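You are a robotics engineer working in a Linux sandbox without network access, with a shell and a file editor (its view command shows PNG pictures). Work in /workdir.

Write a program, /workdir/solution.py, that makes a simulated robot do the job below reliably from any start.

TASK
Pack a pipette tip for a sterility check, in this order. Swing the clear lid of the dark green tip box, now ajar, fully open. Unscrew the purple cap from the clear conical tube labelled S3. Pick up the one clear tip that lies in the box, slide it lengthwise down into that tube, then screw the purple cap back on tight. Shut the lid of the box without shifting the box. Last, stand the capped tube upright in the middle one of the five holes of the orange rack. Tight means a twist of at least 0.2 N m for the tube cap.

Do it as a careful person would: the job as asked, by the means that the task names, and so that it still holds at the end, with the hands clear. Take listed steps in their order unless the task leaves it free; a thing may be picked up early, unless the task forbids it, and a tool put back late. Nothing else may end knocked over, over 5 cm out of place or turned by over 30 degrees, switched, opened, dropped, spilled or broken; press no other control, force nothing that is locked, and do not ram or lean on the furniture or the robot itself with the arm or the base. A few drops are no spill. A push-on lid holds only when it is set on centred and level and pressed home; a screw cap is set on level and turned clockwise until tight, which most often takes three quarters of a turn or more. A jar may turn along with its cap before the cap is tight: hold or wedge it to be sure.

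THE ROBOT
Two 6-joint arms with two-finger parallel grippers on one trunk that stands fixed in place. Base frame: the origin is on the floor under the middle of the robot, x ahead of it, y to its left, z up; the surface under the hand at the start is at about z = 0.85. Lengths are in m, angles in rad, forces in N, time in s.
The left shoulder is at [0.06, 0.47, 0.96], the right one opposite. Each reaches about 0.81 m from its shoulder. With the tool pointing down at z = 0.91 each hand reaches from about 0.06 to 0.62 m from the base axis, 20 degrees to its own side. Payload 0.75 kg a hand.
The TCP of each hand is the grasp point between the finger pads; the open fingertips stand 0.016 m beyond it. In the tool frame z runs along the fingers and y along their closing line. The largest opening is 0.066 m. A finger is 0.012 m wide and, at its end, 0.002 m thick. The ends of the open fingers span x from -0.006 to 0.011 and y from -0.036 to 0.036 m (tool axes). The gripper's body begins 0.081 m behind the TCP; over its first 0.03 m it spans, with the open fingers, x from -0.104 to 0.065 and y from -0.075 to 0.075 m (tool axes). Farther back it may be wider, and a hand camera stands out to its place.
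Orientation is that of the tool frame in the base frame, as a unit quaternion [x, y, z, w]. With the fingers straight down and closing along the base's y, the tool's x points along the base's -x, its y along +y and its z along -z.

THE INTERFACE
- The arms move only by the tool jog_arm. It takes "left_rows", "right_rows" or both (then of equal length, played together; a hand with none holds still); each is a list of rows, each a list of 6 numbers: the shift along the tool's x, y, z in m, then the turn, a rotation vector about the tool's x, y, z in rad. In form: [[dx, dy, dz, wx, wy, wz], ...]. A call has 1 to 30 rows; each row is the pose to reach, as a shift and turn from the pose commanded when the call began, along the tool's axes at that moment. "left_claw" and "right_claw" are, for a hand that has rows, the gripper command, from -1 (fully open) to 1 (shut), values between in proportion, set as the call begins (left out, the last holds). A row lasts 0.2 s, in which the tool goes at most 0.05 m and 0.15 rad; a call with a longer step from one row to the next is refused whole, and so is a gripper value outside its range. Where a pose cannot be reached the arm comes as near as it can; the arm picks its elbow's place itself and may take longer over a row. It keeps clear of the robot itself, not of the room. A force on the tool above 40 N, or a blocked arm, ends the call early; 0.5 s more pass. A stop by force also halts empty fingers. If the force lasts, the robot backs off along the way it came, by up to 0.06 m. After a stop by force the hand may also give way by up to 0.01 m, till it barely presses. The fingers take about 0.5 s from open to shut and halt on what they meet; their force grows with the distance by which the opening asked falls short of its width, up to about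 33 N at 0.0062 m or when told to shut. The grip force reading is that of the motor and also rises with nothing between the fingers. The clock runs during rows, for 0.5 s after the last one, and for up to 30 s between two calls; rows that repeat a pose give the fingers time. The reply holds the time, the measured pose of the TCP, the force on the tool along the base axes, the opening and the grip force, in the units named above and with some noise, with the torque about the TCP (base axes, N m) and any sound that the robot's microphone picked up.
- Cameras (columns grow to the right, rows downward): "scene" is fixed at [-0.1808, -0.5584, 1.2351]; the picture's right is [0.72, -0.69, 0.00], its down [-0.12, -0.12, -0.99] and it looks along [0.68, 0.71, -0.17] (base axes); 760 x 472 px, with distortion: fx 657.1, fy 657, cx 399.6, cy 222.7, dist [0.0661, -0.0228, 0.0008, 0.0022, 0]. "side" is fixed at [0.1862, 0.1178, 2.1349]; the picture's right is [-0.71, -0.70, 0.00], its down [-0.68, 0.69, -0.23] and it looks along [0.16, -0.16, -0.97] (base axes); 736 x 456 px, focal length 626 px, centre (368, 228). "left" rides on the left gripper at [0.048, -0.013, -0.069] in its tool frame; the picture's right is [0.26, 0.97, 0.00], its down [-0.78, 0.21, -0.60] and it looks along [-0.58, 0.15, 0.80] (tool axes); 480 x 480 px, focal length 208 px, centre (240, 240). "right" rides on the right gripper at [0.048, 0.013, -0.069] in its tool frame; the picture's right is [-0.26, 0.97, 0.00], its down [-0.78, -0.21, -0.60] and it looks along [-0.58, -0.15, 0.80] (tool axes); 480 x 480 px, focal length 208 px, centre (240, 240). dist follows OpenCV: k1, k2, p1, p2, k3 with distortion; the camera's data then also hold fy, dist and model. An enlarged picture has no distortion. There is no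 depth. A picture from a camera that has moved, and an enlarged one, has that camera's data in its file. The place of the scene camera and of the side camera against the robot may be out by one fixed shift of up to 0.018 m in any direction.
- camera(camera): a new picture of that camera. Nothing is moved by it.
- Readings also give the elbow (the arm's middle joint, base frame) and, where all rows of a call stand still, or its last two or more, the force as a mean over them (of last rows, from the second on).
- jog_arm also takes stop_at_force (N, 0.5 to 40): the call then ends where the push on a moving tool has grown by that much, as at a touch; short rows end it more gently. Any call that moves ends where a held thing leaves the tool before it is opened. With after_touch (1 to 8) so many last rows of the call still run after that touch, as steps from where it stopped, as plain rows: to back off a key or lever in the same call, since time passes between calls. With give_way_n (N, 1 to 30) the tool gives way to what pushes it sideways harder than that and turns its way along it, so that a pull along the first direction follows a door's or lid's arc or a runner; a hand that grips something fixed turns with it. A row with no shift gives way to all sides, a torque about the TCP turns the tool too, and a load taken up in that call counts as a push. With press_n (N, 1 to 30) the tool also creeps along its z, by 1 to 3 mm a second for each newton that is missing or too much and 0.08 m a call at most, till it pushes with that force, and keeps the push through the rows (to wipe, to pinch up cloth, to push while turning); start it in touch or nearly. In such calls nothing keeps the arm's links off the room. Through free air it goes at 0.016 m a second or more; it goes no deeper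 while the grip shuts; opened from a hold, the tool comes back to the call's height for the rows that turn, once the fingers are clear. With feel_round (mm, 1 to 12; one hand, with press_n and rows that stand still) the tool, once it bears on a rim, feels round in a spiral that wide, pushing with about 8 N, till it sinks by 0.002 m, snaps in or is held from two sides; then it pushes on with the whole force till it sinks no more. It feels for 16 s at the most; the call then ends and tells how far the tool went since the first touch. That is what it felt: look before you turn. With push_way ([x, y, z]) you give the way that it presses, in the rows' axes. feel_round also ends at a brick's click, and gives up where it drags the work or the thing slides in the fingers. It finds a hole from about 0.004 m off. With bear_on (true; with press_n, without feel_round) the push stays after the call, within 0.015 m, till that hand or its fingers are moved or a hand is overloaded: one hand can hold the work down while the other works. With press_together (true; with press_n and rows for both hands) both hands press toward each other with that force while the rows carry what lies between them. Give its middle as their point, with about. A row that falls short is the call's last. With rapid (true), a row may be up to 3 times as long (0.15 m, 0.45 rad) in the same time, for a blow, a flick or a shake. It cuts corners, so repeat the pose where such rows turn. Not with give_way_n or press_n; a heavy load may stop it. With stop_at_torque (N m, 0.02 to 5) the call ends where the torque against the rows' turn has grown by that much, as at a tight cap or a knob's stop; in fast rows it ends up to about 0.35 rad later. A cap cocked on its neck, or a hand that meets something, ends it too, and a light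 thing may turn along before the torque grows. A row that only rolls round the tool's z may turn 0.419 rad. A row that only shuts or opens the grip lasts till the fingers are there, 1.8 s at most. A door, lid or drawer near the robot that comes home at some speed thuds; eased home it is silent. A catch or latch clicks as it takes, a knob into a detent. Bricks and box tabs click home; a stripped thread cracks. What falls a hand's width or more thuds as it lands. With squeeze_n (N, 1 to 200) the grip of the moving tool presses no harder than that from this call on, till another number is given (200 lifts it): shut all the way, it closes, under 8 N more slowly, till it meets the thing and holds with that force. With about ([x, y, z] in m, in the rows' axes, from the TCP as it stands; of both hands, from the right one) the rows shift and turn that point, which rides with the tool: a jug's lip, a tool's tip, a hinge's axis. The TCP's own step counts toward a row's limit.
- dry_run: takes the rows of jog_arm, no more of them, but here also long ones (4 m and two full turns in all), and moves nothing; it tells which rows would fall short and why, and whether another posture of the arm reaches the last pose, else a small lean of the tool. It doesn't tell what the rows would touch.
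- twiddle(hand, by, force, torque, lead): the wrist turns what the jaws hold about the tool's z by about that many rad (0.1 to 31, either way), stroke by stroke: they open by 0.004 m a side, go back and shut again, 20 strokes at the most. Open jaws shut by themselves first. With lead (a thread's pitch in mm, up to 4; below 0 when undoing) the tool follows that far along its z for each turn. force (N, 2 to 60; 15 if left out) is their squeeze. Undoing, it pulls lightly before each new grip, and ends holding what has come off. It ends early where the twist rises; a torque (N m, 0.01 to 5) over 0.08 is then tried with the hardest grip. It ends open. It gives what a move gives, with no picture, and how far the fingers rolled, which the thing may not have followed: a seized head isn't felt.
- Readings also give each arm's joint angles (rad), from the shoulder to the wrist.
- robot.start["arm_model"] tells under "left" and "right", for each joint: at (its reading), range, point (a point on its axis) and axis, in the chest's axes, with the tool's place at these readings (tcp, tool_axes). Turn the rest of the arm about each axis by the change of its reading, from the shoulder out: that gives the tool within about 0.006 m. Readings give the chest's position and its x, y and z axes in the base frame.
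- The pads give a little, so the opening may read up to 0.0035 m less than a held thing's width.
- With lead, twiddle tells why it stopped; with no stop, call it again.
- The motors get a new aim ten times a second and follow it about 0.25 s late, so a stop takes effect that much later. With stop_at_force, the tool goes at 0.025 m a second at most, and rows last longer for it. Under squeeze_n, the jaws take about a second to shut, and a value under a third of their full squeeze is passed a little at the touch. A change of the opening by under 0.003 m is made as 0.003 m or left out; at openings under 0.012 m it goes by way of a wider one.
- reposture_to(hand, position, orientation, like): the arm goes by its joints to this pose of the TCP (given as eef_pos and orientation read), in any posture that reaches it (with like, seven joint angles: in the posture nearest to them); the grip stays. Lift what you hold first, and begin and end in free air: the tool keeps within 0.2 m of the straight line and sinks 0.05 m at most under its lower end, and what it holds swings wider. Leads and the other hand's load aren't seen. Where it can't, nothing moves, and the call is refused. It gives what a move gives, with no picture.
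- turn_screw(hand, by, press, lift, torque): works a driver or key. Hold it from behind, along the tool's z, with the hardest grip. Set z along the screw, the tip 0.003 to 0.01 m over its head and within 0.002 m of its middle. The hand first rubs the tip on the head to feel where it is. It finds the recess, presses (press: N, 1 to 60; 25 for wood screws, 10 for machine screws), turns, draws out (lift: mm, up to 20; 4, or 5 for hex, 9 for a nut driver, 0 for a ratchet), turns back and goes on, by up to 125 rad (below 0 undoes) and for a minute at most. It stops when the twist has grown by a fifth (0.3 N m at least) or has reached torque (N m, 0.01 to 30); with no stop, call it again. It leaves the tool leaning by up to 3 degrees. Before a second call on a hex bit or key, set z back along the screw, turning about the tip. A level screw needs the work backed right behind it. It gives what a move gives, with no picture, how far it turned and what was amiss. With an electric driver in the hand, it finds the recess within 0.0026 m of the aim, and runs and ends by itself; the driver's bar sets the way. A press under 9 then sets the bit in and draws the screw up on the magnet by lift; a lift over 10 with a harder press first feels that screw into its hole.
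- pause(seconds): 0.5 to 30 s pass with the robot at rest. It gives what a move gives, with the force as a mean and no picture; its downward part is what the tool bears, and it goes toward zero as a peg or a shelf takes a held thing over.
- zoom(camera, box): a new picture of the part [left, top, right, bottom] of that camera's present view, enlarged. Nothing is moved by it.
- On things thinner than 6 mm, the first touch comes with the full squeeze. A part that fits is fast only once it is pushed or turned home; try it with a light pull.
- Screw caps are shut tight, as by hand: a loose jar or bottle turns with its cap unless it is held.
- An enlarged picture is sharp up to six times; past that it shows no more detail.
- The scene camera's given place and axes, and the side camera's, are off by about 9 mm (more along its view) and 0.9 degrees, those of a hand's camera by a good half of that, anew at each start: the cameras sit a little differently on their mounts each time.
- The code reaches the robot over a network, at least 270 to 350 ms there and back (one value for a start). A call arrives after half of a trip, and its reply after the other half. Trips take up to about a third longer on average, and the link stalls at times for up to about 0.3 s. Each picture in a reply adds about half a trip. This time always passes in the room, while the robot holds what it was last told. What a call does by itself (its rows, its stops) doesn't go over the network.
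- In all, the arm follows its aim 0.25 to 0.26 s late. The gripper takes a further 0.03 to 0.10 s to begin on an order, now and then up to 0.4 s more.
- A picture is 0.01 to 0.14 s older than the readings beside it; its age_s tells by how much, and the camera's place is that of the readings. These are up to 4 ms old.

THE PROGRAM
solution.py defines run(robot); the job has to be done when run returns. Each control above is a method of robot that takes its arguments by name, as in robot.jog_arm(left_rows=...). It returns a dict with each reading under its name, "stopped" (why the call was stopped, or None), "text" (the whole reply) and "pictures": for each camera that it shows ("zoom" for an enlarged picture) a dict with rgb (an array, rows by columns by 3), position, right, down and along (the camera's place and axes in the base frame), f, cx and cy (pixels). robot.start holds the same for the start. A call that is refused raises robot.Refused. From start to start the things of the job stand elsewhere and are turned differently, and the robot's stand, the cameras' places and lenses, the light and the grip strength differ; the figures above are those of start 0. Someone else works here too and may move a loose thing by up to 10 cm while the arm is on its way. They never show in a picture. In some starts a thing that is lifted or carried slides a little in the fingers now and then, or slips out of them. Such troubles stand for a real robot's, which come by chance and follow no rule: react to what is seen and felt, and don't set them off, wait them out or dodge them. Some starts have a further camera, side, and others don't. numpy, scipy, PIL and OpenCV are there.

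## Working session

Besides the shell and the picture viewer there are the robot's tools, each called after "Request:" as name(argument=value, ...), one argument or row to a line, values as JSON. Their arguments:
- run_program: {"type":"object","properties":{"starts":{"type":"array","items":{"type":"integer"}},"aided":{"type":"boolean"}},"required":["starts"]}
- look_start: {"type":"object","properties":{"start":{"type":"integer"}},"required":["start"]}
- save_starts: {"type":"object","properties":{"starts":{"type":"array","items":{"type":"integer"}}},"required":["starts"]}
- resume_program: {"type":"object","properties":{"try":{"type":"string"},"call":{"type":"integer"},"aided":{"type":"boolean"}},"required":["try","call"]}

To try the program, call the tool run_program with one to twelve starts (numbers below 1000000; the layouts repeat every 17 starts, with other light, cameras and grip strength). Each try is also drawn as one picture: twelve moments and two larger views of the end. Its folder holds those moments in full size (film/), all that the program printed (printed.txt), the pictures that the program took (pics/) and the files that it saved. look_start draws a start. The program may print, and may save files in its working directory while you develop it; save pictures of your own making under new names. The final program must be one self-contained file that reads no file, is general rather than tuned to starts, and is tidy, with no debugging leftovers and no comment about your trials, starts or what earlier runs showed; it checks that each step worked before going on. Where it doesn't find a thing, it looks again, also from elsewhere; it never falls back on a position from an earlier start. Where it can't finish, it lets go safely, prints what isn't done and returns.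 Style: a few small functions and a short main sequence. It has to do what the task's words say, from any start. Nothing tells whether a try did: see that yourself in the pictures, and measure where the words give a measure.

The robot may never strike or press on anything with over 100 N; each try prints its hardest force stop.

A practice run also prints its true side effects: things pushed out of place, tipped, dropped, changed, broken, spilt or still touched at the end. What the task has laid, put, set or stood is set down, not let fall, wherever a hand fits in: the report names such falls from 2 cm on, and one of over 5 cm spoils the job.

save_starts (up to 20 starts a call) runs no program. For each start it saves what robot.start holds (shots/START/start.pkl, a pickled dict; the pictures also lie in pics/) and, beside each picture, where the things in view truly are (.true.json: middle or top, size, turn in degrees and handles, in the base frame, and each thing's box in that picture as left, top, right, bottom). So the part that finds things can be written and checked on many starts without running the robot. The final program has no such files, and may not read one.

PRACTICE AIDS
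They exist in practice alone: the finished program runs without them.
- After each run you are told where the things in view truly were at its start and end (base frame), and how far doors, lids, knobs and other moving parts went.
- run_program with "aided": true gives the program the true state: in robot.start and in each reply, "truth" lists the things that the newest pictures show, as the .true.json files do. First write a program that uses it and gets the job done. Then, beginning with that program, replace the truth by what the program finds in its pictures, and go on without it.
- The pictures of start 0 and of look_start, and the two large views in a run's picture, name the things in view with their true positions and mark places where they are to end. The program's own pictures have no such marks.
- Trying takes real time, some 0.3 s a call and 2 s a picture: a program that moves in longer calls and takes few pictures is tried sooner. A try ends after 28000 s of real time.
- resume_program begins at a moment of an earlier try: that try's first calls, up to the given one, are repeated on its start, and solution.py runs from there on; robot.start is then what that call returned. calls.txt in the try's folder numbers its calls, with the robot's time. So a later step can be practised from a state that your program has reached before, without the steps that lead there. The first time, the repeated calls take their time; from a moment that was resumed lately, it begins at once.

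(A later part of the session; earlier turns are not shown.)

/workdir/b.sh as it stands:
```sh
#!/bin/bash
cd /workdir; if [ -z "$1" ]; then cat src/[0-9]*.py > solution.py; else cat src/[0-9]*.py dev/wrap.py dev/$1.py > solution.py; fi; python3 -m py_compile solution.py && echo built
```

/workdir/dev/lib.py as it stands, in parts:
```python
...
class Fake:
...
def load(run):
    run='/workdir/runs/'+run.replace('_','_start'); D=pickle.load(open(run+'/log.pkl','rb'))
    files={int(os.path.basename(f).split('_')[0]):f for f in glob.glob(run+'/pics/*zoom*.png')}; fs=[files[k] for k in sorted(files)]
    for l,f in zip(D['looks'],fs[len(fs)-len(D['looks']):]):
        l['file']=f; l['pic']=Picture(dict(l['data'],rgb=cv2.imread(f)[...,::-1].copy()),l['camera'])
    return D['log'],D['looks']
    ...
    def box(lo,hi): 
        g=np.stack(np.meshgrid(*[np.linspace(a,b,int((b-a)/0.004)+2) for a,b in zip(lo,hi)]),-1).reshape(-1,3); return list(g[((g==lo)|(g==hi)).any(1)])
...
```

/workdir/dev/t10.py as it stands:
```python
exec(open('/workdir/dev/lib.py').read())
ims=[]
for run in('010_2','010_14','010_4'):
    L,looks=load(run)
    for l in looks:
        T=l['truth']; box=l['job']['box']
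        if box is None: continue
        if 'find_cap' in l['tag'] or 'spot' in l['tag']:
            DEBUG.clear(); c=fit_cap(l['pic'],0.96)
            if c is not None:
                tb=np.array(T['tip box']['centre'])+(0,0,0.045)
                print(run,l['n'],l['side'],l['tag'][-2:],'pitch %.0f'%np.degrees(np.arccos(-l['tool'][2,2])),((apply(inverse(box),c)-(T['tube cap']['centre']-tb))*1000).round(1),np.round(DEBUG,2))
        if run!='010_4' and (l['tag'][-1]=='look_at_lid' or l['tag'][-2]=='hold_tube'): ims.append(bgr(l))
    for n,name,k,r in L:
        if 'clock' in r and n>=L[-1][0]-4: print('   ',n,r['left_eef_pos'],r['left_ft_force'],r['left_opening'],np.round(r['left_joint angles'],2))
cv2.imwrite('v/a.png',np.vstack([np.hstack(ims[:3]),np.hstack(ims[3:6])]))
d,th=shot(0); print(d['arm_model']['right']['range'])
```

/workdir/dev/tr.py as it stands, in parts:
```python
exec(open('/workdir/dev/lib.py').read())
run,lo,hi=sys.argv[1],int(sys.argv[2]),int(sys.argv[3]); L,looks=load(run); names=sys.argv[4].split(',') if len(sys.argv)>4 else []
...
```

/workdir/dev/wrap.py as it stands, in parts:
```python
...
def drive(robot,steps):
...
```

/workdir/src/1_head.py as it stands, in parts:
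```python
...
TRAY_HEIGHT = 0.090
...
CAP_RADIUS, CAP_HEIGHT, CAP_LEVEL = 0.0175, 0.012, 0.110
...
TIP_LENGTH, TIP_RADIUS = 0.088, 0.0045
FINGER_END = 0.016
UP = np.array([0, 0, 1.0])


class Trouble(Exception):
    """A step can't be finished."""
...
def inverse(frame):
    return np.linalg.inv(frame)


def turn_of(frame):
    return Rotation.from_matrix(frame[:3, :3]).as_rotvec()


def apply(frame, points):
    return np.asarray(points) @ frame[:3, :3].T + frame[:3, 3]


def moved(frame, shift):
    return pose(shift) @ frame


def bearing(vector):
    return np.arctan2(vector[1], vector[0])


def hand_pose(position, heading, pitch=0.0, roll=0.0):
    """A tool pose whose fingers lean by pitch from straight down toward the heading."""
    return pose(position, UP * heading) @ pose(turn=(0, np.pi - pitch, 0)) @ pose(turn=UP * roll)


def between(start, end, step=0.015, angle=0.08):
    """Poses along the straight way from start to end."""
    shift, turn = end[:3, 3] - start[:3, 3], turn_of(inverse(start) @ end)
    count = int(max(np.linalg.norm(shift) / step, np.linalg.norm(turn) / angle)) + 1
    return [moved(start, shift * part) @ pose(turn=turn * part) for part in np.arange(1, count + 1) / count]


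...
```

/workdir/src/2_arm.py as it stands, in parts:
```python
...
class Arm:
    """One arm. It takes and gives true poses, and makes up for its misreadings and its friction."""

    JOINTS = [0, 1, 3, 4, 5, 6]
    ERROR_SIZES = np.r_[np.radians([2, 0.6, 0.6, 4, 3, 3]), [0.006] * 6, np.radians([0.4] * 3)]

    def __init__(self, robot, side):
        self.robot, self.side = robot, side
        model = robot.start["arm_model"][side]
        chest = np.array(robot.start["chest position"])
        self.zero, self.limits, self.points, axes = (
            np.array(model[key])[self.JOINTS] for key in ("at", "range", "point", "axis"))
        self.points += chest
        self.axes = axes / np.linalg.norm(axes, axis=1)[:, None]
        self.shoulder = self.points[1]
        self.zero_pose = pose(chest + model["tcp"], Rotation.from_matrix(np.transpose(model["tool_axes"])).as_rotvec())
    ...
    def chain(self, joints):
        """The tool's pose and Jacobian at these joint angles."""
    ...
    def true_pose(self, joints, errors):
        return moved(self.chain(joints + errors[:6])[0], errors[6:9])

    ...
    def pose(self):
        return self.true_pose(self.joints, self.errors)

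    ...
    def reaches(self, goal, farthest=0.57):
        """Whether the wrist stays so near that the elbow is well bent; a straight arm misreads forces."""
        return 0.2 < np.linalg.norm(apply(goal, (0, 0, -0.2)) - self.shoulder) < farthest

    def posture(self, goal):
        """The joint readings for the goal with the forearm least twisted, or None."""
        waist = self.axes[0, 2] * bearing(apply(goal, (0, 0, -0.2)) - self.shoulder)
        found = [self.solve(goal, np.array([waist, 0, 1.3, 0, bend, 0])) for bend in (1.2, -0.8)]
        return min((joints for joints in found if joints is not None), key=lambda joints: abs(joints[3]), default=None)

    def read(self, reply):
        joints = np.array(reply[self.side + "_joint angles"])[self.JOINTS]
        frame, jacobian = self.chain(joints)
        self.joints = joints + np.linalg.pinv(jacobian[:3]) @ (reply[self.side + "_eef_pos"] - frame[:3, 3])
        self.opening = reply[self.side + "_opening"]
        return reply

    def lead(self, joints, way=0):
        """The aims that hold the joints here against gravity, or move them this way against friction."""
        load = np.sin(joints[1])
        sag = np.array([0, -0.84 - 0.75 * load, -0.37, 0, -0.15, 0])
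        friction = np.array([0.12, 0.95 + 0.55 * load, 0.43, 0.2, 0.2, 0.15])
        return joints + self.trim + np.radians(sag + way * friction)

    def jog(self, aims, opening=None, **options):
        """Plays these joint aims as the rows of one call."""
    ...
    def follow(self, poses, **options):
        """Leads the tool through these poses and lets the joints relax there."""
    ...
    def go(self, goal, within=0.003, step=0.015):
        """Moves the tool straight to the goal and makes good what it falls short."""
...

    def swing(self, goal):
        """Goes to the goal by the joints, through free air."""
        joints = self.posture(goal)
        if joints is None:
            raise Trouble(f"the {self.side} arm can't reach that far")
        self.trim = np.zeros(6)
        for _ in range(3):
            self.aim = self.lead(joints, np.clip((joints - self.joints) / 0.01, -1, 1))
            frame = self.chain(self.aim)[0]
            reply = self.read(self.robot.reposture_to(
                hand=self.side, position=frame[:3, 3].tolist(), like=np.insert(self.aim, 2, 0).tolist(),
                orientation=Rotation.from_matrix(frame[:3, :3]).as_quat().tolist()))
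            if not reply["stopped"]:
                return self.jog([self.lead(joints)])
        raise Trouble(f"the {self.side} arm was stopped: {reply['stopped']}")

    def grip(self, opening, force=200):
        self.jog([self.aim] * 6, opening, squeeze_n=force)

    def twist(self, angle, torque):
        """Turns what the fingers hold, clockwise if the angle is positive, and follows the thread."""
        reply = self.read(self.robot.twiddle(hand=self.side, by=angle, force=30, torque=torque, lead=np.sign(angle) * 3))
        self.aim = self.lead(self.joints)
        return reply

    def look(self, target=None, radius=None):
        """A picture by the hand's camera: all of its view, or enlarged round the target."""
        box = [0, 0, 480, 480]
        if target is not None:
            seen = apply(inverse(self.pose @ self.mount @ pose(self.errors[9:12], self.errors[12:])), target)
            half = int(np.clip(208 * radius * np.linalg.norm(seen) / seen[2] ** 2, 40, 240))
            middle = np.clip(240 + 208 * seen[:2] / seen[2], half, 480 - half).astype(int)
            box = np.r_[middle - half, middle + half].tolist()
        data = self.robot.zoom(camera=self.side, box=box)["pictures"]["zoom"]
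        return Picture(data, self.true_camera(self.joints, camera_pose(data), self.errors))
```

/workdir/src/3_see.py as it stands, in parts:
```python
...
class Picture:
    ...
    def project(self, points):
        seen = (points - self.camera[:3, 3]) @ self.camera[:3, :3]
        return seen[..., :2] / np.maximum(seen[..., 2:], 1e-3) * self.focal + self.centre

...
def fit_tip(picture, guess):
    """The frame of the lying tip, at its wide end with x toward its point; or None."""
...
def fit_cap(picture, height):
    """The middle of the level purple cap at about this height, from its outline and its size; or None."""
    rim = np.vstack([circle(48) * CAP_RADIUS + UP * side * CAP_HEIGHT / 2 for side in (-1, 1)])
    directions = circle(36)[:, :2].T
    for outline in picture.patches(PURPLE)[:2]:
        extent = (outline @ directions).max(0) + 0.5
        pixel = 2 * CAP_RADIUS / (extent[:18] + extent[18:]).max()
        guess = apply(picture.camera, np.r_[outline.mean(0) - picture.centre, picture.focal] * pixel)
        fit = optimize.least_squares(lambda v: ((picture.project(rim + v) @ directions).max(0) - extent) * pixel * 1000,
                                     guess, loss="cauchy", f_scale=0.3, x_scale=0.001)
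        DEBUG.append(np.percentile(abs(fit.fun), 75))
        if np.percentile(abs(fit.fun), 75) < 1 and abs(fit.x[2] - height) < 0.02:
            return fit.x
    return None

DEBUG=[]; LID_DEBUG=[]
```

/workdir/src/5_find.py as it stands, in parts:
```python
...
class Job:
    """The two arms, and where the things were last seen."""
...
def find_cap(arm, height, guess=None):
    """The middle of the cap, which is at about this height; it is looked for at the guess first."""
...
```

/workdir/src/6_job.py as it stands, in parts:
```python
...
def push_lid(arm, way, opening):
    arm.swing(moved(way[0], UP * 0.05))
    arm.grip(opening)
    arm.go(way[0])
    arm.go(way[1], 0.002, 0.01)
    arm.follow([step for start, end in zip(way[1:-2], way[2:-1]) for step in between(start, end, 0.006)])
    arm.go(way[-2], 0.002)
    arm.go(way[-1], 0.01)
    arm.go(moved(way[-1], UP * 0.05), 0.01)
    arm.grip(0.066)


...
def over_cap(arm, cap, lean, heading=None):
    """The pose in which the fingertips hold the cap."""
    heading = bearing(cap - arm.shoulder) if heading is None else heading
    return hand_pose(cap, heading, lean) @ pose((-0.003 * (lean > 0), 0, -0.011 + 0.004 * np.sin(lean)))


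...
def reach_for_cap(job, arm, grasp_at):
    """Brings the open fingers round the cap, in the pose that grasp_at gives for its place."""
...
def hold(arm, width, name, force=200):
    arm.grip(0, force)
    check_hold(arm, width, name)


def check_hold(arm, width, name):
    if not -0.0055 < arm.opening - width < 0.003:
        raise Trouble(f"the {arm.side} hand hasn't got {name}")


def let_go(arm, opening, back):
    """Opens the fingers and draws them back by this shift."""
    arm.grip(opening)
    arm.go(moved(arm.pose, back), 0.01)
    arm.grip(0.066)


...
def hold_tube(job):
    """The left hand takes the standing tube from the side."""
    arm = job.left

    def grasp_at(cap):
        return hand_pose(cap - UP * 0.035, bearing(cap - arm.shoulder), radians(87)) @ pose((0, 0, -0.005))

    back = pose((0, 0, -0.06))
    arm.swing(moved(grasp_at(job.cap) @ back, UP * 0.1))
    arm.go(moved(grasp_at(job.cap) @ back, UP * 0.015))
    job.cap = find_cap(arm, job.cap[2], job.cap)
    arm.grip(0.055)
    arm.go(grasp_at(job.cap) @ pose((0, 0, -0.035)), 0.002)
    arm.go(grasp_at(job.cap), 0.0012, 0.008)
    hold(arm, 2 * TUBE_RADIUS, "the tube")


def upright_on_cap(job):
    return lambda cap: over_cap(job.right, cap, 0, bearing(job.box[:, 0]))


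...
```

View /workdir/v/a.png

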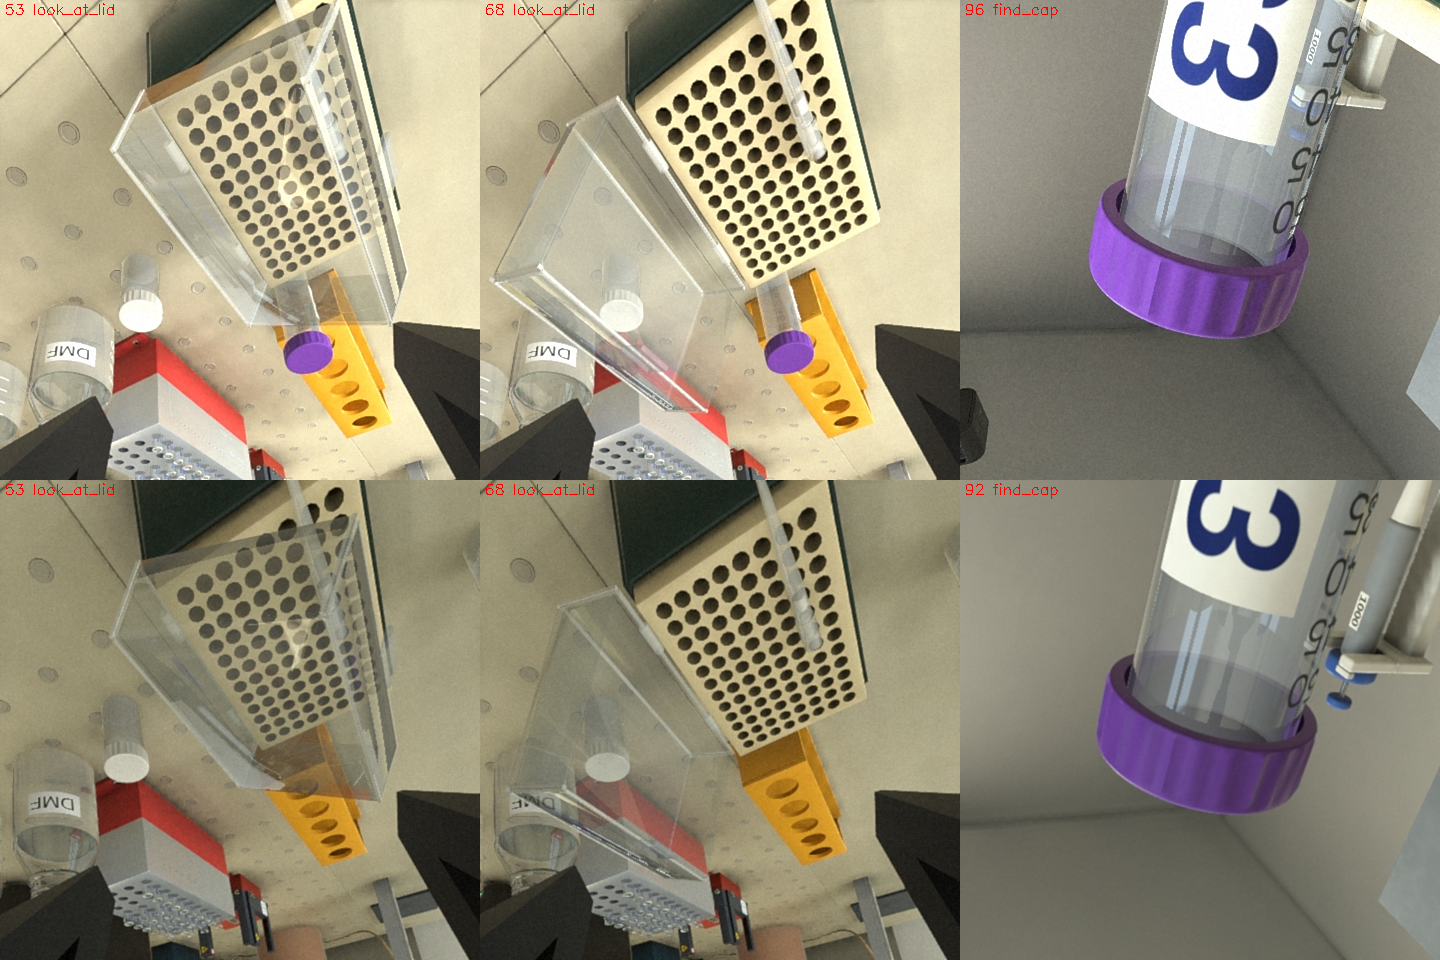

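```bash
cd /workdir && python3 - <<'EOF'
s=open('src/3_see.py').read()
a=s.index('        fit = optimize.least_squares(lambda v: ((picture.project(rim + v)'); b=s.index('        DEBUG.append(np.percentile')
s=s[:a]+'''        away = picture.camera[:3, 3] - guess
        outermost = rim[(picture.project(rim + guess) @ directions).argmax(0)]
        shown = (away[2] > 0) | (outermost[:, :2] @ away[:2] > -0.4 * CAP_RADIUS * np.linalg.norm(away[:2]))

        def misfit(cap):
            return ((picture.project(rim + cap) @ directions).max(0) - extent)[shown] * pixel * 1000

        fit = optimize.least_squares(misfit, guess, loss="cauchy", f_scale=0.3, x_scale=0.001)
'''+s[b:]
open('src/3_see.py','w').write(s)
s=open('src/2_arm.py').read()
a=s.index('    def swing('); b=s.index('    def grip')
s=s[:a]+'''    def swing(self, goal, load=(0, 0, 0)):
        """Goes to the goal by the joints, keeping the hand and this point of its load above the things."""
        def lowest(joints):
            return apply(self.true_pose(joints, self.errors), self.OUTLINE + [load])[:, 2].min()

        def raised(joints, height):
            return joints if lowest(joints) > height else raised(joints - (0, 0.02, 0, 0, 0, 0), height)

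        end = self.posture(goal)
        if end is None:
            raise Trouble(f"the {self.side} arm can't reach that far")
        for height in HEADROOM + np.arange(0, 0.15, 0.02):
            way = [self.joints, raised(self.joints, height), raised(end, height), end]
            if min(map(lowest, np.linspace(way[1], way[2], 15))) > HEADROOM:
                break
        self.trim = np.zeros(6)
        for before, joints in zip(way, way[1:]):
            if joints is not before:
                self.reposture(joints)
        self.jog([self.lead(end)])

    def reposture(self, joints):
        for _ in range(3):
            self.aim = self.lead(joints, np.clip((joints - self.joints) / 0.01, -1, 1))
            frame = self.chain(self.aim)[0]
            reply = self.read(self.robot.reposture_to(
                hand=self.side, position=frame[:3, 3].tolist(), like=np.insert(self.aim, 2, 0).tolist(),
                orientation=Rotation.from_matrix(frame[:3, :3]).as_quat().tolist()))
            if not reply["stopped"]:
                return
        raise Trouble(f"the {self.side} arm was stopped: {reply['stopped']}")

'''+s[b:]
a=s.index('    def twist('); b=s.index('    def look')
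s=s[:a]+s[b:]
s=s.replace('''np.radians([0.4] * 3)]
''','''np.radians([0.4] * 3)]
    OUTLINE = [(0, -0.036, FINGER_END), (0, 0.036, FINGER_END), (0.066, 0, -0.078), (-0.125, 0, -0.1), (0.04, 0, -0.2),
               (0.022, -0.075, -0.08), (0.022, 0.075, -0.08)]
''')
s=s.replace('''        self.opening = reply[self.side + "_opening"]
''','''        self.opening = reply[self.side + "_opening"]
        self.twist = reply[self.side + "_torque"][2]
''')
open('src/2_arm.py','w').write(s)
s=open('src/1_head.py').read()
s=s.replace("FINGER_END = 0.016\n","FINGER_END = 0.016\nHEADROOM = 1.04  # a hand above this height clears the things of the job\n")
open('src/1_head.py','w').write(s)
s=open('src/6_job.py').read()
s=s.replace('''    arm.swing(moved(way[0], UP * 0.05))
    arm.grip(opening)
    arm.go(way[0])
''','''    arm.grip(opening)
    arm.swing(moved(way[0], UP * 0.015))
    arm.go(way[0])
''').replace("    arm.go(moved(way[-1], UP * 0.05), 0.01)\n","")
s=s.replace('''    back = pose((0, 0, -0.06))
    arm.swing(moved(grasp_at(job.cap) @ back, UP * 0.1))
    arm.go(moved(grasp_at(job.cap) @ back, UP * 0.015))
''','''    arm.swing(moved(grasp_at(job.cap) @ pose((0, 0, -0.07)), UP * 0.02))
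''')
s=s[:s.index('def upright_on_cap')]
open('src/6_job.py','w').write(s)
EOF
cat > src/7_cap.py <<'EOF'
def on_cap(job, heading):
    """Gives the pose of the upright right hand on a cap, at this heading in degrees from its arm's."""
    return lambda cap: over_cap(job.right, cap, 0, bearing(cap - job.right.shoulder) + radians(heading))


def roll(arm, angle, rise=0.0):
    """The poses that turn the upright hand counter-clockwise and raise it."""
    return between(arm.pose, moved(arm.pose, UP * rise) @ pose(turn=-UP * angle), angle=0.13)


def unscrew_cap(job):
    arm = job.right
    reach_for_cap(job, arm, on_cap(job, -160))
    job.mouth = job.cap + UP * 0.003
    for stroke in range(3):
        if stroke:
            arm.grip(0.046)
            arm.go(on_cap(job, -160)(job.cap + UP * 0.002 * stroke), 0.0015)
        hold(arm, 2 * CAP_RADIUS, "the cap")
        for part in range(4):
            arm.follow(roll(arm, radians(40), 0.0004))
    held = job.left.pose[2, 3]
    arm.grip(0, 8)
    arm.go(moved(arm.pose, UP * 0.006), 0.003, 0.002)
    arm.go(moved(arm.pose, UP * 0.025), 0.006, 0.005)
    job.left.read(arm.robot.pause(seconds=0.5))
    print('left rose', job.left.pose[2, 3] - held)
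    check_hold(arm, 2 * CAP_RADIUS, "the cap")


def park_cap(job):
    arm = job.right
    near = apply(inverse(job.box), job.mouth)
    job.cap = apply(job.box, (-0.135, near[1] - 0.14, CAP_HEIGHT / 2 - TRAY_HEIGHT))
    goal = over_cap(arm, job.cap, 0, bearing(job.box[:, 0]))
    arm.go(moved(goal, UP * 0.135), 0.01)
    arm.go(moved(goal, UP * 0.015))
    arm.go(goal, 0.002, 0.004)
    check_hold(arm, 2 * CAP_RADIUS, "the cap")
    let_go(arm, 0.05, UP * 0.06)
    print('parked',find_cap(arm, job.cap[2], job.cap)-job.cap)
    arm.go(moved(goal, UP * 0.16), 0.01)


def over_tip(arm, tip):
    """The pose in which the fingertips stand on both sides of the tip's wide end, just clear of the ground."""
    point = apply(tip, (0.009, 0, 0))
    for lean in np.radians(np.arange(0, 40, 2)):
        hand = hand_pose(point, bearing(point - arm.shoulder), lean)
        hand = hand @ pose(turn=UP * bearing(tip[:3, 0] @ hand[:3, :3]))
        depth = TIP_RADIUS - 0.0008 - abs(hand[2, :2]) @ (0.005, 0.009)
        grasp = hand @ pose((-0.003, 0, depth - FINGER_END))
        if arm.reaches(grasp):
            return grasp
    raise Trouble("the tip is out of reach")


def pick_tip(job):
    arm = job.right
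    tip = job.box @ pose((-0.02, 0, TIP_RADIUS), -UP * np.pi / 2)
    arm.swing(over_tip(arm, tip) @ pose((0, 0, -0.08)))
    guess = apply(tip, (TIP_LENGTH / 2, 0, 0))
    tip = fit_tip(arm.look(guess, 0.08), guess)
    print('tip', apply(inverse(job.box), tip[:3, 3]), DEBUG[-1])
    grasp = over_tip(arm, tip)
    arm.grip(0.018)
    arm.go(grasp @ pose((0, 0, -0.015)), 0.0015)
    arm.go(grasp, 0.001, 0.005)
    hold(arm, 2 * TIP_RADIUS, "the tip", 12)
    held = inverse(arm.pose) @ tip
    job.held = pose(held[:3, 3] * (1, 0, 1), (0, np.arctan2(-held[2, 0], held[0, 0]), 0))
    arm.go(arm.pose @ pose((0, 0, -0.04)), 0.01, 0.008)
    check_hold(arm, 2 * TIP_RADIUS, "the tip")
    arm.look()


def insert_tip(job):
    arm = job.right

    def with_point_at(height):
        end = job.mouth + UP * (height + TIP_LENGTH)
        return hand_pose(end, bearing(end - arm.shoulder), np.pi / 2) @ inverse(job.held)

    arm.swing(with_point_at(0.025), apply(job.held, (TIP_LENGTH, 0, 0)))
    arm.go(with_point_at(0.008), 0.0015)
    check_hold(arm, 2 * TIP_RADIUS, "the tip")
    arm.look()
    job.left.look(job.mouth + UP * 0.04, 0.06)
    arm.go(with_point_at(0.026 - TIP_LENGTH), 0.002, 0.008)
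    job.left.look(job.mouth, 0.06)
    arm.grip(0.02)
    job.left.look()
    arm.go(moved(arm.pose @ pose((0, 0, -0.05)), UP * 0.02), 0.01)
    arm.grip(0.066)
    arm.look()
    job.left.look()


def place_cap(job):
    arm = job.right
    grasp_at = lambda cap: over_cap(arm, cap, 0, bearing(job.box[:, 0]))
    reach_for_cap(job, arm, grasp_at)
    hold(arm, 2 * CAP_RADIUS, "the cap")
    held = inverse(grasp_at(job.cap)) @ arm.pose
    held[1, 3] = 0
    print('held', held[:3, 3])
    arm.go(moved(arm.pose, UP * 0.135), 0.01)
    check_hold(arm, 2 * CAP_RADIUS, "the cap")
    arm.go(on_cap(job, 0)(job.mouth + UP * 0.025) @ held)
    arm.go(on_cap(job, 0)(job.mouth + UP * 0.012) @ held, 0.001)
    job.left.look(job.mouth, 0.04)
    arm.look()
    arm.follow(between(arm.pose, on_cap(job, 0)(job.mouth - UP * 0.002) @ held, 0.003))
    job.left.look(job.mouth, 0.04)
EOF
cat > dev/x4.py <<'EOF'
def run(robot): drive(robot,[survey,open_lid,bring_tube_near,hold_tube,unscrew_cap,park_cap,pick_tip,insert_tip,place_cap])
EOF
python3 dev/t10.py | grep hold_tube; ./b.sh x4
```

```text
010_2 96 left ['hold_tube', 'find_cap'] pitch 87 [ 1.5 -0.9  0.8] [0.27]
010_14 92 left ['hold_tube', 'find_cap'] pitch 87 [ 2.8 -2.4  1. ] [0.47]
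010_4 76 left ['hold_tube', 'find_cap'] pitch 87 [ 1.8 -1.7 -0.3] [0.3]
built
```

Request:
resume_program(
  try="010_start2",
  call=101,
  aided=true,
)

```text
start 2: the program ran to its end; ended at 309 s after 63 calls; force stops 0; side effects: sample is still touched; tip box tip6 is still touched; picture: runs/011_start2/film.png
truly, at the start (base frame, m): tip box lid middle [0.437, -0.15, 0.972], turned to 29.8 degrees (shut 0.0, open 115.0); sample tube middle [0.46, -0.037, 0.906], turned 147.0 degrees; fresh pipette tip middle [0.399, -0.194, 0.943], turned 8.0 degrees; tube rack hole 3 top [0.463, 0.11, 0.854], turned -90.0 degrees; tip box middle [0.42, -0.15, 0.895], turned -90.0 degrees; tube cap middle [0.46, -0.037, 0.96], turned 147.0 degrees; sample pot cap middle [0.569, -0.096, 0.901], turned -90.0 degrees; pipette plunger middle [0.59, -0.45, 1.096], slid to -0.0 (shut 0.0, open 0.014); dispensing stand middle [0.41, 0.725, 0.98], turned -90.0 degrees; sample pot middle [0.569, -0.096, 0.877], turned -90.0 degrees; hand pipette middle [0.59, -0.45, 0.985], turned -90.0 degrees; glass vial middle [0.62, -0.011, 0.943], turned -77.0 degrees; glass vial middle [0.62, 0.005, 0.943], turned -64.0 degrees; glass vial middle [0.62, 0.021, 0.943], turned -101.0 degrees; tube rack middle [0.463, 0.11, 0.877], turned -90.0 degrees
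truly, at the end (base frame, m): tip box lid middle [0.513, -0.15, 0.963], turned to 115.0 degrees (shut 0.0, open 115.0); sample tube middle [0.29, -0.034, 0.911], turned 141.0 degrees; fresh pipette tip middle [0.381, -0.213, 1.111], turned 18.0 degrees; tube rack hole 3 top [0.463, 0.11, 0.854], turned -90.0 degrees; tube cap middle [0.286, -0.176, 0.856], turned -168.0 degrees; tip box middle [0.421, -0.15, 0.895], turned -90.0 degrees; tube rack middle [0.463, 0.11, 0.877], turned -90.0 degrees; sample pot cap middle [0.569, -0.096, 0.901], turned -90.0 degrees; sample pot middle [0.569, -0.096, 0.877], turned -90.0 degrees; glass vial middle [0.62, -0.011, 0.943], turned -77.0 degrees; glass vial middle [0.62, 0.005, 0.943], turned -64.0 degrees; glass vial middle [0.62, 0.021, 0.943], turned -101.0 degrees; glass vial middle [0.62, 0.037, 0.943], turned -88.0 degrees; glass vial middle [0.62, 0.053, 0.943], turned -75.0 degrees; glass vial middle [0.62, 0.07, 0.943], turned -62.0 degrees; pipette plunger middle [0.59, -0.45, 1.096], slid to -0.0 (shut 0.0, open 0.014)
truly, parts that move: tip box lid turns from 0 (shut) to 115 (open) degrees: 29.8 at the start, 29.8 to 115 on the way, 115 at the end; pipette plunger slides from 0 (shut) to 14 (open) mm: -0 at the start, -0 to -0 on the way, -0 at the end; tip drawer slides from 0 (shut) to 380 (open) mm: 0 at the start, 0 to 0 on the way, 0 at the end
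resume hold_tube 0.000300000000000189
left rose 0.003990973833767231
== unscrew_cap: call 140 t=264 lid 115.0 box [0.421, -0.15, 0.895] -90.0 tube [0.29, -0.034, 0.911] 1 cap [0.291, -0.035, 1.001] tip [0.399, -0.194, 0.943]
parked [ 0.0015  0.0003 -0.0017]
== park_cap: call 149 t=285 lid 115.0 box [0.421, -0.15, 0.895] -90.0 tube [0.29, -0.034, 0.911] 1 cap [0.286, -0.176, 0.856] tip [0.399, -0.194, 0.943]
tip [-0.0226  0.0005  0.0045] 0.8184605836868286
== pick_tip: call 162 t=308 lid 115.0 box [0.421, -0.15, 0.895] -90.0 tube [0.29, -0.034, 0.911] 1 cap [0.286, -0.176, 0.856] tip [0.4, -0.195, 0.985]
REFUSED reposture_to it found no way there; nothing moved
Traceback (most recent call last):
  File "solution.py", line 938, in drive
    f(JOB); checkpoint(f.__name__)
    ~^^^^^
  File "solution.py", line 850, in insert_tip
    arm.swing(with_point_at(0.025), apply(job.held, (TIP_LENGTH, 0, 0)))
    ~~~~~~~~~^^^^^^^^^^^^^^^^^^^^^^^^^^^^^^^^^^^^^^^^^^^^^^^^^^^^^^^^^^^
  File "solution.py", line 221, in swing
    self.reposture(joints)
    ~~~~~~~~~~~~~~^^^^^^^^
  File "solution.py", line 228, in reposture
    reply = self.read(self.robot.reposture_to(
                      ~~~~~~~~~~~~~~~~~~~~~~~^
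  File "solution.py", line 892, in f
    try: r=getattr(s.r,name)(**k)
           ~~~~~~~~~~~~~~~~~^^^^^
Refused: it found no way there; nothing moved
```

```bash
cd /workdir; python3 dev/tr.py 011_2 106 140 tube,cap | grep -v miss | cut -c1-200; python3 dev/tr.py 011_2 153 165 tip
```

```text
106 jog_ar r t=179 rows=6 p=[ 0.2916 -0.0382  1.0344] op=0.0499 F=[2 4 3] Tz=-0.05 q6=2.82 tube[0.291, -0.036, 0.908] y134.0 t0 cap[0.291, -0.036, 0.962] y134.0 t0
107 jog_ar r t=181 rows=6 p=[ 0.2903 -0.0385  0.9907] op=0.0499 F=[1 3 0] Tz=-0.02 q6=2.81 tube[0.291, -0.036, 0.908] y134.0 t0 cap[0.291, -0.036, 0.962] y134.0 t0
108 jog_ar r t=183 rows=6 p=[ 0.2888 -0.0382  0.9662] op=0.0499 F=[ 0  2 -2] Tz=-0.03 q6=2.81 tube[0.291, -0.036, 0.908] y134.0 t0 cap[0.291, -0.036, 0.962] y134.0 t0
109 jog_ar r t=185 rows=4 p=[ 0.2914 -0.0379  0.9733] op=0.0499 F=[ 5 10  4] Tz=0.00 q6=2.82 tube[0.291, -0.036, 0.908] y134.0 t0 cap[0.291, -0.036, 0.962] y134.0 t0
110 jog_ar r t=187 rows=4 p=[ 0.2895 -0.0387  0.9682] op=0.0499 F=[-4 -6 -4] Tz=-0.05 q6=2.82 tube[0.291, -0.036, 0.909] y134.0 t0 cap[0.291, -0.036, 0.963] y134.0 t0
111 jog_ar r t=188 rows=4 p=[ 0.2905 -0.039   0.9699] op=0.0499 F=[ 1  2 -1] Tz=-0.01 q6=2.82 tube[0.291, -0.036, 0.909] y134.0 t0 cap[0.291, -0.036, 0.963] y134.0 t0
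112 jog_ar r t=190 rows=6 p=[ 0.2903 -0.0389  0.97  ] op=0.0331 F=[1 4 0] Tz=0.01 q6=2.82 tube[0.291, -0.036, 0.909] y134.0 t0 cap[0.291, -0.036, 0.963] y134.0 t0
113 jog_ar r t=193 rows=9 p=[ 0.2896 -0.0377  0.9706] op=0.0331 F=[ 4 10  3] Tz=-0.07 q6=2.13 tube[0.29, -0.034, 0.909] y141.0 t0 cap[0.29, -0.035, 0.963] y173.0 t1
114 jog_ar r t=196 rows=9 p=[ 0.2893 -0.0378  0.972 ] op=0.0331 F=[ -6 -13  -6] Tz=0.00 q6=1.42 tube[0.29, -0.035, 0.91] y141.0 t0 cap[0.289, -0.035, 0.965] y-147.0 t1
115 jog_ar r t=198 rows=9 p=[ 0.2891 -0.0375  0.9723] op=0.0331 F=[ 6 14  6] Tz=-0.04 q6=0.73 tube[0.289, -0.035, 0.91] y141.0 t1 cap[0.289, -0.035, 0.965] y-107.0 t1
116 jog_ar r t=201 rows=9 p=[ 0.2889 -0.037   0.9724] op=0.0331 F=[ 0  2 -1] Tz=-0.07 q6=0.04 tube[0.289, -0.035, 0.91] y141.0 t1 cap[0.289, -0.035, 0.965] y-67.0 t1
117 jog_ar r t=203 rows=6 p=[ 0.2889 -0.037   0.9718] op=0.0460 F=[4 8 2] Tz=0.01 q6=0.04 tube[0.289, -0.035, 0.91] y141.0 t1 cap[0.289, -0.035, 0.966] y-67.0 t1
118 jog_ar r t=210 rows=30 p=[ 0.2904 -0.0387  0.9725] op=0.0460 F=[-1 -1  1] Tz=0.05 q6=2.41 tube[0.29, -0.034, 0.91] y141.0 t1 cap[0.29, -0.035, 0.966] y-67.0 t1
119 jog_ar r t=213 rows=8 p=[ 0.29   -0.0393  0.9716] op=0.0460 F=[ 7 12  3] Tz=-0.03 q6=2.81 tube[0.29, -0.034, 0.91] y141.0 t1 cap[0.29, -0.035, 0.966] y-67.0 t1
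120 jog_ar r t=215 rows=6 p=[ 0.2896 -0.0391  0.9715] op=0.0336 F=[-3 -5  0] Tz=0.00 q6=2.81 tube[0.29, -0.034, 0.91] y141.0 t1 cap[0.29, -0.035, 0.966] y-67.0 t1
121 jog_ar r t=218 rows=9 p=[ 0.2898 -0.0391  0.9726] op=0.0334 F=[0 1 0] Tz=-0.06 q6=2.12 tube[0.289, -0.035, 0.911] y141.0 t0 cap[0.289, -0.035, 0.967] y-27.0 t1
122 jog_ar r t=220 rows=9 p=[ 0.2899 -0.0385  0.9738] op=0.0334 F=[2 5 1] Tz=-0.03 q6=1.42 tube[0.289, -0.035, 0.912] y141.0 t0 cap[0.289, -0.036, 0.968] y13.0 t0
123 jog_ar r t=223 rows=9 p=[ 0.2893 -0.0375  0.9746] op=0.0334 F=[ 5 11  3] Tz=0.00 q6=0.72 tube[0.288, -0.036, 0.912] y141.0 t0 cap[0.288, -0.036, 0.969] y53.0 t1
124 jog_ar r t=226 rows=9 p=[ 0.2883 -0.0371  0.9753] op=0.0334 F=[-4 -4 -4] Tz=-0.10 q6=0.02 tube[0.288, -0.036, 0.912] y141.0 t1 cap[0.288, -0.036, 0.97] y93.0 t1
125 jog_ar r t=228 rows=6 p=[ 0.2888 -0.0375  0.9752] op=0.0465 F=[5 8 3] Tz=0.01 q6=0.02 tube[0.29, -0.035, 0.912] y141.0 t1 cap[0.29, -0.036, 0.97] y93.0 t1
126 jog_ar r t=235 rows=30 p=[ 0.2905 -0.0407  0.9718] op=0.0465 F=[-3 -4 -1] Tz=0.03 q6=2.41 tube[0.29, -0.034, 0.912] y141.0 t1 cap[0.29, -0.035, 0.969] y93.0 t1
127 jog_ar r t=237 rows=8 p=[ 0.2905 -0.04    0.9728] op=0.0465 F=[ -6 -10  -6] Tz=-0.06 q6=2.81 tube[0.29, -0.034, 0.912] y141.0 t1 cap[0.29, -0.035, 0.969] y93.0 t1
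128 jog_ar r t=239 rows=4 p=[ 0.2883 -0.0384  0.9732] op=0.0465 F=[1 3 0] Tz=0.03 q6=2.82 tube[0.29, -0.034, 0.912] y141.0 t1 cap[0.29, -0.035, 0.969] y93.0 t1
129 jog_ar r t=240 rows=4 p=[ 0.2909 -0.0392  0.9747] op=0.0465 F=[1 2 1] Tz=0.04 q6=2.82 tube[0.29, -0.034, 0.911] y141.0 t1 cap[0.29, -0.035, 0.969] y93.0 t1
130 jog_ar r t=242 rows=4 p=[ 0.2895 -0.0386  0.9745] op=0.0465 F=[0 2 1] Tz=-0.03 q6=2.81 tube[0.29, -0.034, 0.911] y141.0 t1 cap[0.29, -0.035, 0.969] y93.0 t1
131 jog_ar r t=244 rows=6 p=[ 0.2897 -0.0381  0.9744] op=0.0338 F=[5 9 3] Tz=0.03 q6=2.81 tube[0.29, -0.034, 0.911] y141.0 t1 cap[0.29, -0.035, 0.969] y94.0 t1
132 jog_ar r t=247 rows=9 p=[ 0.2904 -0.0379  0.9748] op=0.0338 F=[-4 -8 -1] Tz=-0.08 q6=2.12 tube[0.29, -0.034, 0.911] y141.0 t1 cap[0.29, -0.035, 0.969] y133.0 t1
133 jog_ar r t=250 rows=9 p=[ 0.2904 -0.0374  0.9763] op=0.0338 F=[0 1 0] Tz=0.01 q6=1.42 tube[0.29, -0.034, 0.911] y141.0 t1 cap[0.29, -0.035, 0.97] y173.0 t1
134 jog_ar r t=252 rows=9 p=[ 0.2905 -0.0373  0.9778] op=0.0338 F=[3 4 3] Tz=-0.02 q6=0.72 tube[0.29, -0.034, 0.911] y141.0 t1 cap[0.29, -0.035, 0.972] y-147.0 t1
135 jog_ar r t=255 rows=9 p=[ 0.2902 -0.0373  0.9778] op=0.0338 F=[2 5 2] Tz=-0.05 q6=0.02 tube[0.29, -0.034, 0.911] y141.0 t1 cap[0.29, -0.036, 0.972] y-107.0 t0
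136 jog_ar r t=257 rows=6 p=[ 0.29   -0.0368  0.9764] op=0.0345 F=[ 6 11  3] Tz=-0.02 q6=0.02 tube[0.29, -0.034, 0.911] y141.0 t1 cap[0.29, -0.035, 0.971] y-107.0 t0
137 jog_ar r t=259 rows=7 p=[ 0.2896 -0.0367  0.9806] op=0.0345 F=[3 5 2] Tz=0.00 q6=0.02 tube[0.29, -0.034, 0.911] y141.0 t1 cap[0.29, -0.035, 0.975] y-107.0 t0
138 jog_ar r t=262 rows=8 p=[ 0.2901 -0.0367  1.0066] op=0.0345 F=[-3 -5 -3] Tz=0.02 q6=0.02 tube[0.29, -0.034, 0.911] y141.0 t1 cap[0.291, -0.035, 1.001] y-107.0 t0
139 pause r t=263 rows=0 p=[ 0.2902 -0.0366  1.0067] op=0.0345 F=[-1 -3 -2] Tz=-0.02 q6=0.02 tube[0.29, -0.034, 0.911] y141.0 t1 cap[0.291, -0.035, 1.001] y-107.0 t0
140 pause r t=264 rows=0 p=[ 0.2902 -0.0365  1.0068] op=0.0345 F=[-1 -3 -2] Tz=0.02 q6=0.02 tube[0.29, -0.034, 0.911] y141.0 t1 cap[0.291, -0.035, 1.001] y-107.0 t0
153 jog_ar r t=291 rows=1 p=[ 0.4004 -0.1572  1.0375] op=0.0660 F=[7 6 4] Tz=0.05 q6=-0.81 tip[0.399, -0.194, 0.943] y8.0 t93
154 zoom
155 jog_ar r t=294 rows=6 p=[ 0.4    -0.1566  1.0374] op=0.0177 F=[3 3 1] Tz=0.02 q6=-0.81 tip[0.399, -0.194, 0.943] y8.0 t93
156 jog_ar r t=297 rows=8 p=[ 0.3961 -0.1569  0.9707] op=0.0177 F=[-8 -6 -6] Tz=-0.04 q6=-0.82 tip[0.399, -0.194, 0.943] y8.0 t93
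     miss [-1.  -0.3 -2.2]
157 jog_ar r t=298 rows=4 p=[ 0.398  -0.1569  0.9722] op=0.0177 F=[-5 -6 -6] Tz=0.00 q6=-0.83 tip[0.399, -0.194, 0.943] y8.0 t93
     miss [ 0.9 -0.3 -0.7]
158 jog_ar r t=300 rows=6 p=[ 0.3974 -0.1562  0.9572] op=0.0177 F=[ 1  0 -3] Tz=0.01 q6=-0.83 tip[0.399, -0.194, 0.943] y8.0 t93
     miss [ 0.2  0.4 -0.7]
159 jog_ar r t=303 rows=6 p=[ 0.3974 -0.156   0.9575] op=0.0085 F=[1 1 0] Tz=0.01 q6=-0.83 tip[0.399, -0.195, 0.945] y3.0 t91
160 jog_ar r t=306 rows=8 p=[ 0.3983 -0.156   0.9977] op=0.0085 F=[7 7 2] Tz=-0.03 q6=-0.83 tip[0.4, -0.195, 0.985] y3.0 t91
     miss [ 1.1 -0.   0.2]
161 zoom
162 pause r t=308 rows=0 p=[ 0.3988 -0.1562  0.9978] op=0.0085 F=[ 0  0 -2] Tz=0.01 q6=-0.83 tip[0.4, -0.195, 0.985] y3.0 t91
163 repost r t=309 rows=0 p=[ 0.3758 -0.1771  1.13  ] op=0.0085 F=[ 3  4 -3] Tz=-0.04 q6=-0.83 tip[0.382, -0.213, 1.11] y18.0 t102
```

```bash
cd /workdir && cat >> dev/lib.py <<'EOF'
def restore(run,name):
    c=pickle.load(open('/workdir/runs/%s/ck_%s.pkl'%(run.replace('_','_start'),name),'rb')); J=Job.__new__(Job)
    for k,v in c['state'].items():
        if k in('left','right'): a=Arm.__new__(Arm); vars(a).update(v); v=a
        setattr(J,k,v)
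    return J
EOF
cat > dev/t10.py <<'EOF'
exec(open('/workdir/dev/lib.py').read())
job=restore('011_2','pick_tip'); a=job.right
print(job.held)
def rep(self,j): print('rep',j,self.chain(j)[0][:3,3]); self.joints=j
Arm.reposture=rep
def jog(self,*a,**k): raise SystemExit
Arm.jog=jog
print(a.joints)
insert_tip(job)
EOF
python3 dev/t10.py; tail -3 runs/011_start2/calls.txt | cut -c1-400
```

```text
[[ 1.      0.     -0.0012 -0.0054]
 [ 0.      1.      0.      0.    ]
 [ 0.0012  0.      1.      0.0119]
 [ 0.      0.      0.      1.    ]]
[ 0.7374  0.3715  1.2671  0.0227  1.5133 -0.827 ]
rep [ 0.7374  0.0715  1.2671  0.0227  1.5133 -0.827 ] [ 0.3752 -0.1776  1.1325]
rep [ 1.0713 -0.3115  2.2961  0.0254 -0.6785  0.0242] [ 0.2699 -0.0922  1.1954]
rep [ 1.0713 -0.0315  2.2961  0.0254 -0.6785  0.0242] [ 0.293  -0.0499  1.0668]
161 306.0 s zoom
162 307.5 s pause
163 308.9 s reposture_to
```

```bash
cd /workdir && python3 - <<'EOF'
s=open('src/2_arm.py').read()
s=s.replace('''        self.twist = reply[self.side + "_torque"][2]
''','''        self.twist = reply[self.side + "_torque"][2]
''')
open('src/2_arm.py','w').write(s)
EOF
cat > dev/x4.py <<'EOF'
_rep=Arm.reposture
def reposture(self,joints,depth=0):
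    try: _rep(self,joints); depth and print('ok',joints)
    except self.robot.Refused:
        print('refused',self.joints,joints)
        if depth>2:
            st=inverse(self.chain(self.joints)[0])@self.chain(joints)[0]
            print(self.robot.dry_run(**{self.side+'_rows':[[*st[:3,3],*turn_of(st)]]})['text']); raise
        reposture(self,(self.joints+joints)/2,depth+1); reposture(self,joints,depth+1)
Arm.reposture=reposture
def tighten(job):
    a=job.right
    for stroke in range(4):
        if stroke:
            a.grip(0.046); a.go(moved(on_cap(job,0)(job.mouth),UP*(a.pose[2,3]-on_cap(job,0)(job.mouth)[2,3])),0.0015); a.grip(0,20)
        for part in range(8):
            a.follow(roll(a,radians(-20),-0.0004))
            if abs(a.twist)>0.25: break
        if abs(a.twist)>0.25: break
    print('twist',a.twist,stroke,part)
def run(robot): drive(robot,[survey,open_lid,bring_tube_near,hold_tube,unscrew_cap,park_cap,pick_tip,insert_tip,place_cap,tighten])
EOF
./b.sh x4
```

```text
built
```

Request:
resume_program(
  try="011_start2",
  call=162,
  aided=true,
)

```text
start 2: the program ran to its end; ended at 453 s after 78 calls; force stops 0; side effects: sample is still touched; sample/cap is still touched; picture: runs/012_start2/film.png
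truly, at the start (base frame, m): tip box lid middle [0.437, -0.15, 0.972], turned to 29.8 degrees (shut 0.0, open 115.0); sample tube middle [0.46, -0.037, 0.906], turned 147.0 degrees; fresh pipette tip middle [0.399, -0.194, 0.943], turned 8.0 degrees; tube rack hole 3 top [0.463, 0.11, 0.854], turned -90.0 degrees; tip box middle [0.42, -0.15, 0.895], turned -90.0 degrees; tube cap middle [0.46, -0.037, 0.96], turned 147.0 degrees; sample pot cap middle [0.569, -0.096, 0.901], turned -90.0 degrees; pipette plunger middle [0.59, -0.45, 1.096], slid to -0.0 (shut 0.0, open 0.014); dispensing stand middle [0.41, 0.725, 0.98], turned -90.0 degrees; sample pot middle [0.569, -0.096, 0.877], turned -90.0 degrees; hand pipette middle [0.59, -0.45, 0.985], turned -90.0 degrees; glass vial middle [0.62, -0.011, 0.943], turned -77.0 degrees; glass vial middle [0.62, 0.005, 0.943], turned -64.0 degrees; glass vial middle [0.62, 0.021, 0.943], turned -101.0 degrees; tube rack middle [0.463, 0.11, 0.877], turned -90.0 degrees
truly, at the end (base frame, m): tip box lid middle [0.513, -0.15, 0.963], turned to 115.0 degrees (shut 0.0, open 115.0); sample tube middle [0.289, -0.033, 0.911], turned 136.0 degrees; fresh pipette tip middle [0.288, -0.037, 0.904], turned 36.0 degrees; tube rack hole 3 top [0.463, 0.11, 0.854], turned -90.0 degrees; tube cap middle [0.289, -0.034, 0.965], turned -102.0 degrees; tip box middle [0.421, -0.15, 0.895], turned -90.0 degrees; tube rack middle [0.463, 0.11, 0.877], turned -90.0 degrees; sample pot cap middle [0.569, -0.096, 0.901], turned -90.0 degrees; sample pot middle [0.569, -0.096, 0.877], turned -90.0 degrees; glass vial middle [0.62, -0.011, 0.943], turned -77.0 degrees; glass vial middle [0.62, 0.005, 0.943], turned -64.0 degrees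; glass vial middle [0.62, 0.021, 0.943], turned -101.0 degrees; glass vial middle [0.62, 0.037, 0.943], turned -88.0 degrees; glass vial middle [0.62, 0.053, 0.943], turned -75.0 degrees; glass vial middle [0.62, 0.07, 0.943], turned -62.0 degrees; glass vial middle [0.62, 0.086, 0.943], turned -99.0 degrees
truly, parts that move: tip box lid turns from 0 (shut) to 115 (open) degrees: 29.8 at the start, 29.8 to 115 on the way, 115 at the end; pipette plunger slides from 0 (shut) to 14 (open) mm: -0 at the start, -0 to -0 on the way, -0 at the end; tip drawer slides from 0 (shut) to 380 (open) mm: 0 at the start, 0 to 0 on the way, 0 at the end
resume pick_tip 0.00040000000000006697
REFUSED reposture_to it found no way there; nothing moved
refused [ 0.7376  0.0745  1.2681  0.0228  1.5122 -0.829 ] [ 1.0713 -0.3115  2.2961  0.0254 -0.6785  0.0242]
ok [ 0.9044 -0.1185  1.7821  0.0241  0.4168 -0.4024]
REFUSED reposture_to it found no way there; nothing moved
refused [ 0.9029 -0.1119  1.7823  0.0331  0.4222 -0.41  ] [ 1.0713 -0.3115  2.2961  0.0254 -0.6785  0.0242]
ok [ 0.9871 -0.2117  2.0392  0.0293 -0.1282 -0.1929]
ok [ 1.0713 -0.3115  2.2961  0.0254 -0.6785  0.0242]
== insert_tip: call 182 t=337 lid 115.0 box [0.421, -0.15, 0.895] -90.0 tube [0.29, -0.034, 0.911] 1 cap [0.286, -0.176, 0.856] tip [0.291, -0.038, 0.905]
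held [-0.0005  0.     -0.0006]
== place_cap: call 207 t=381 lid 115.0 box [0.421, -0.15, 0.895] -90.0 tube [0.29, -0.033, 0.907] 2 cap [0.29, -0.035, 0.965] tip [0.289, -0.036, 0.9]
twist 0.35 2 1
== tighten: call 238 t=453 lid 115.0 box [0.421, -0.15, 0.895] -90.0 tube [0.289, -0.033, 0.911] 1 cap [0.289, -0.034, 0.965] tip [0.288, -0.037, 0.904]
```

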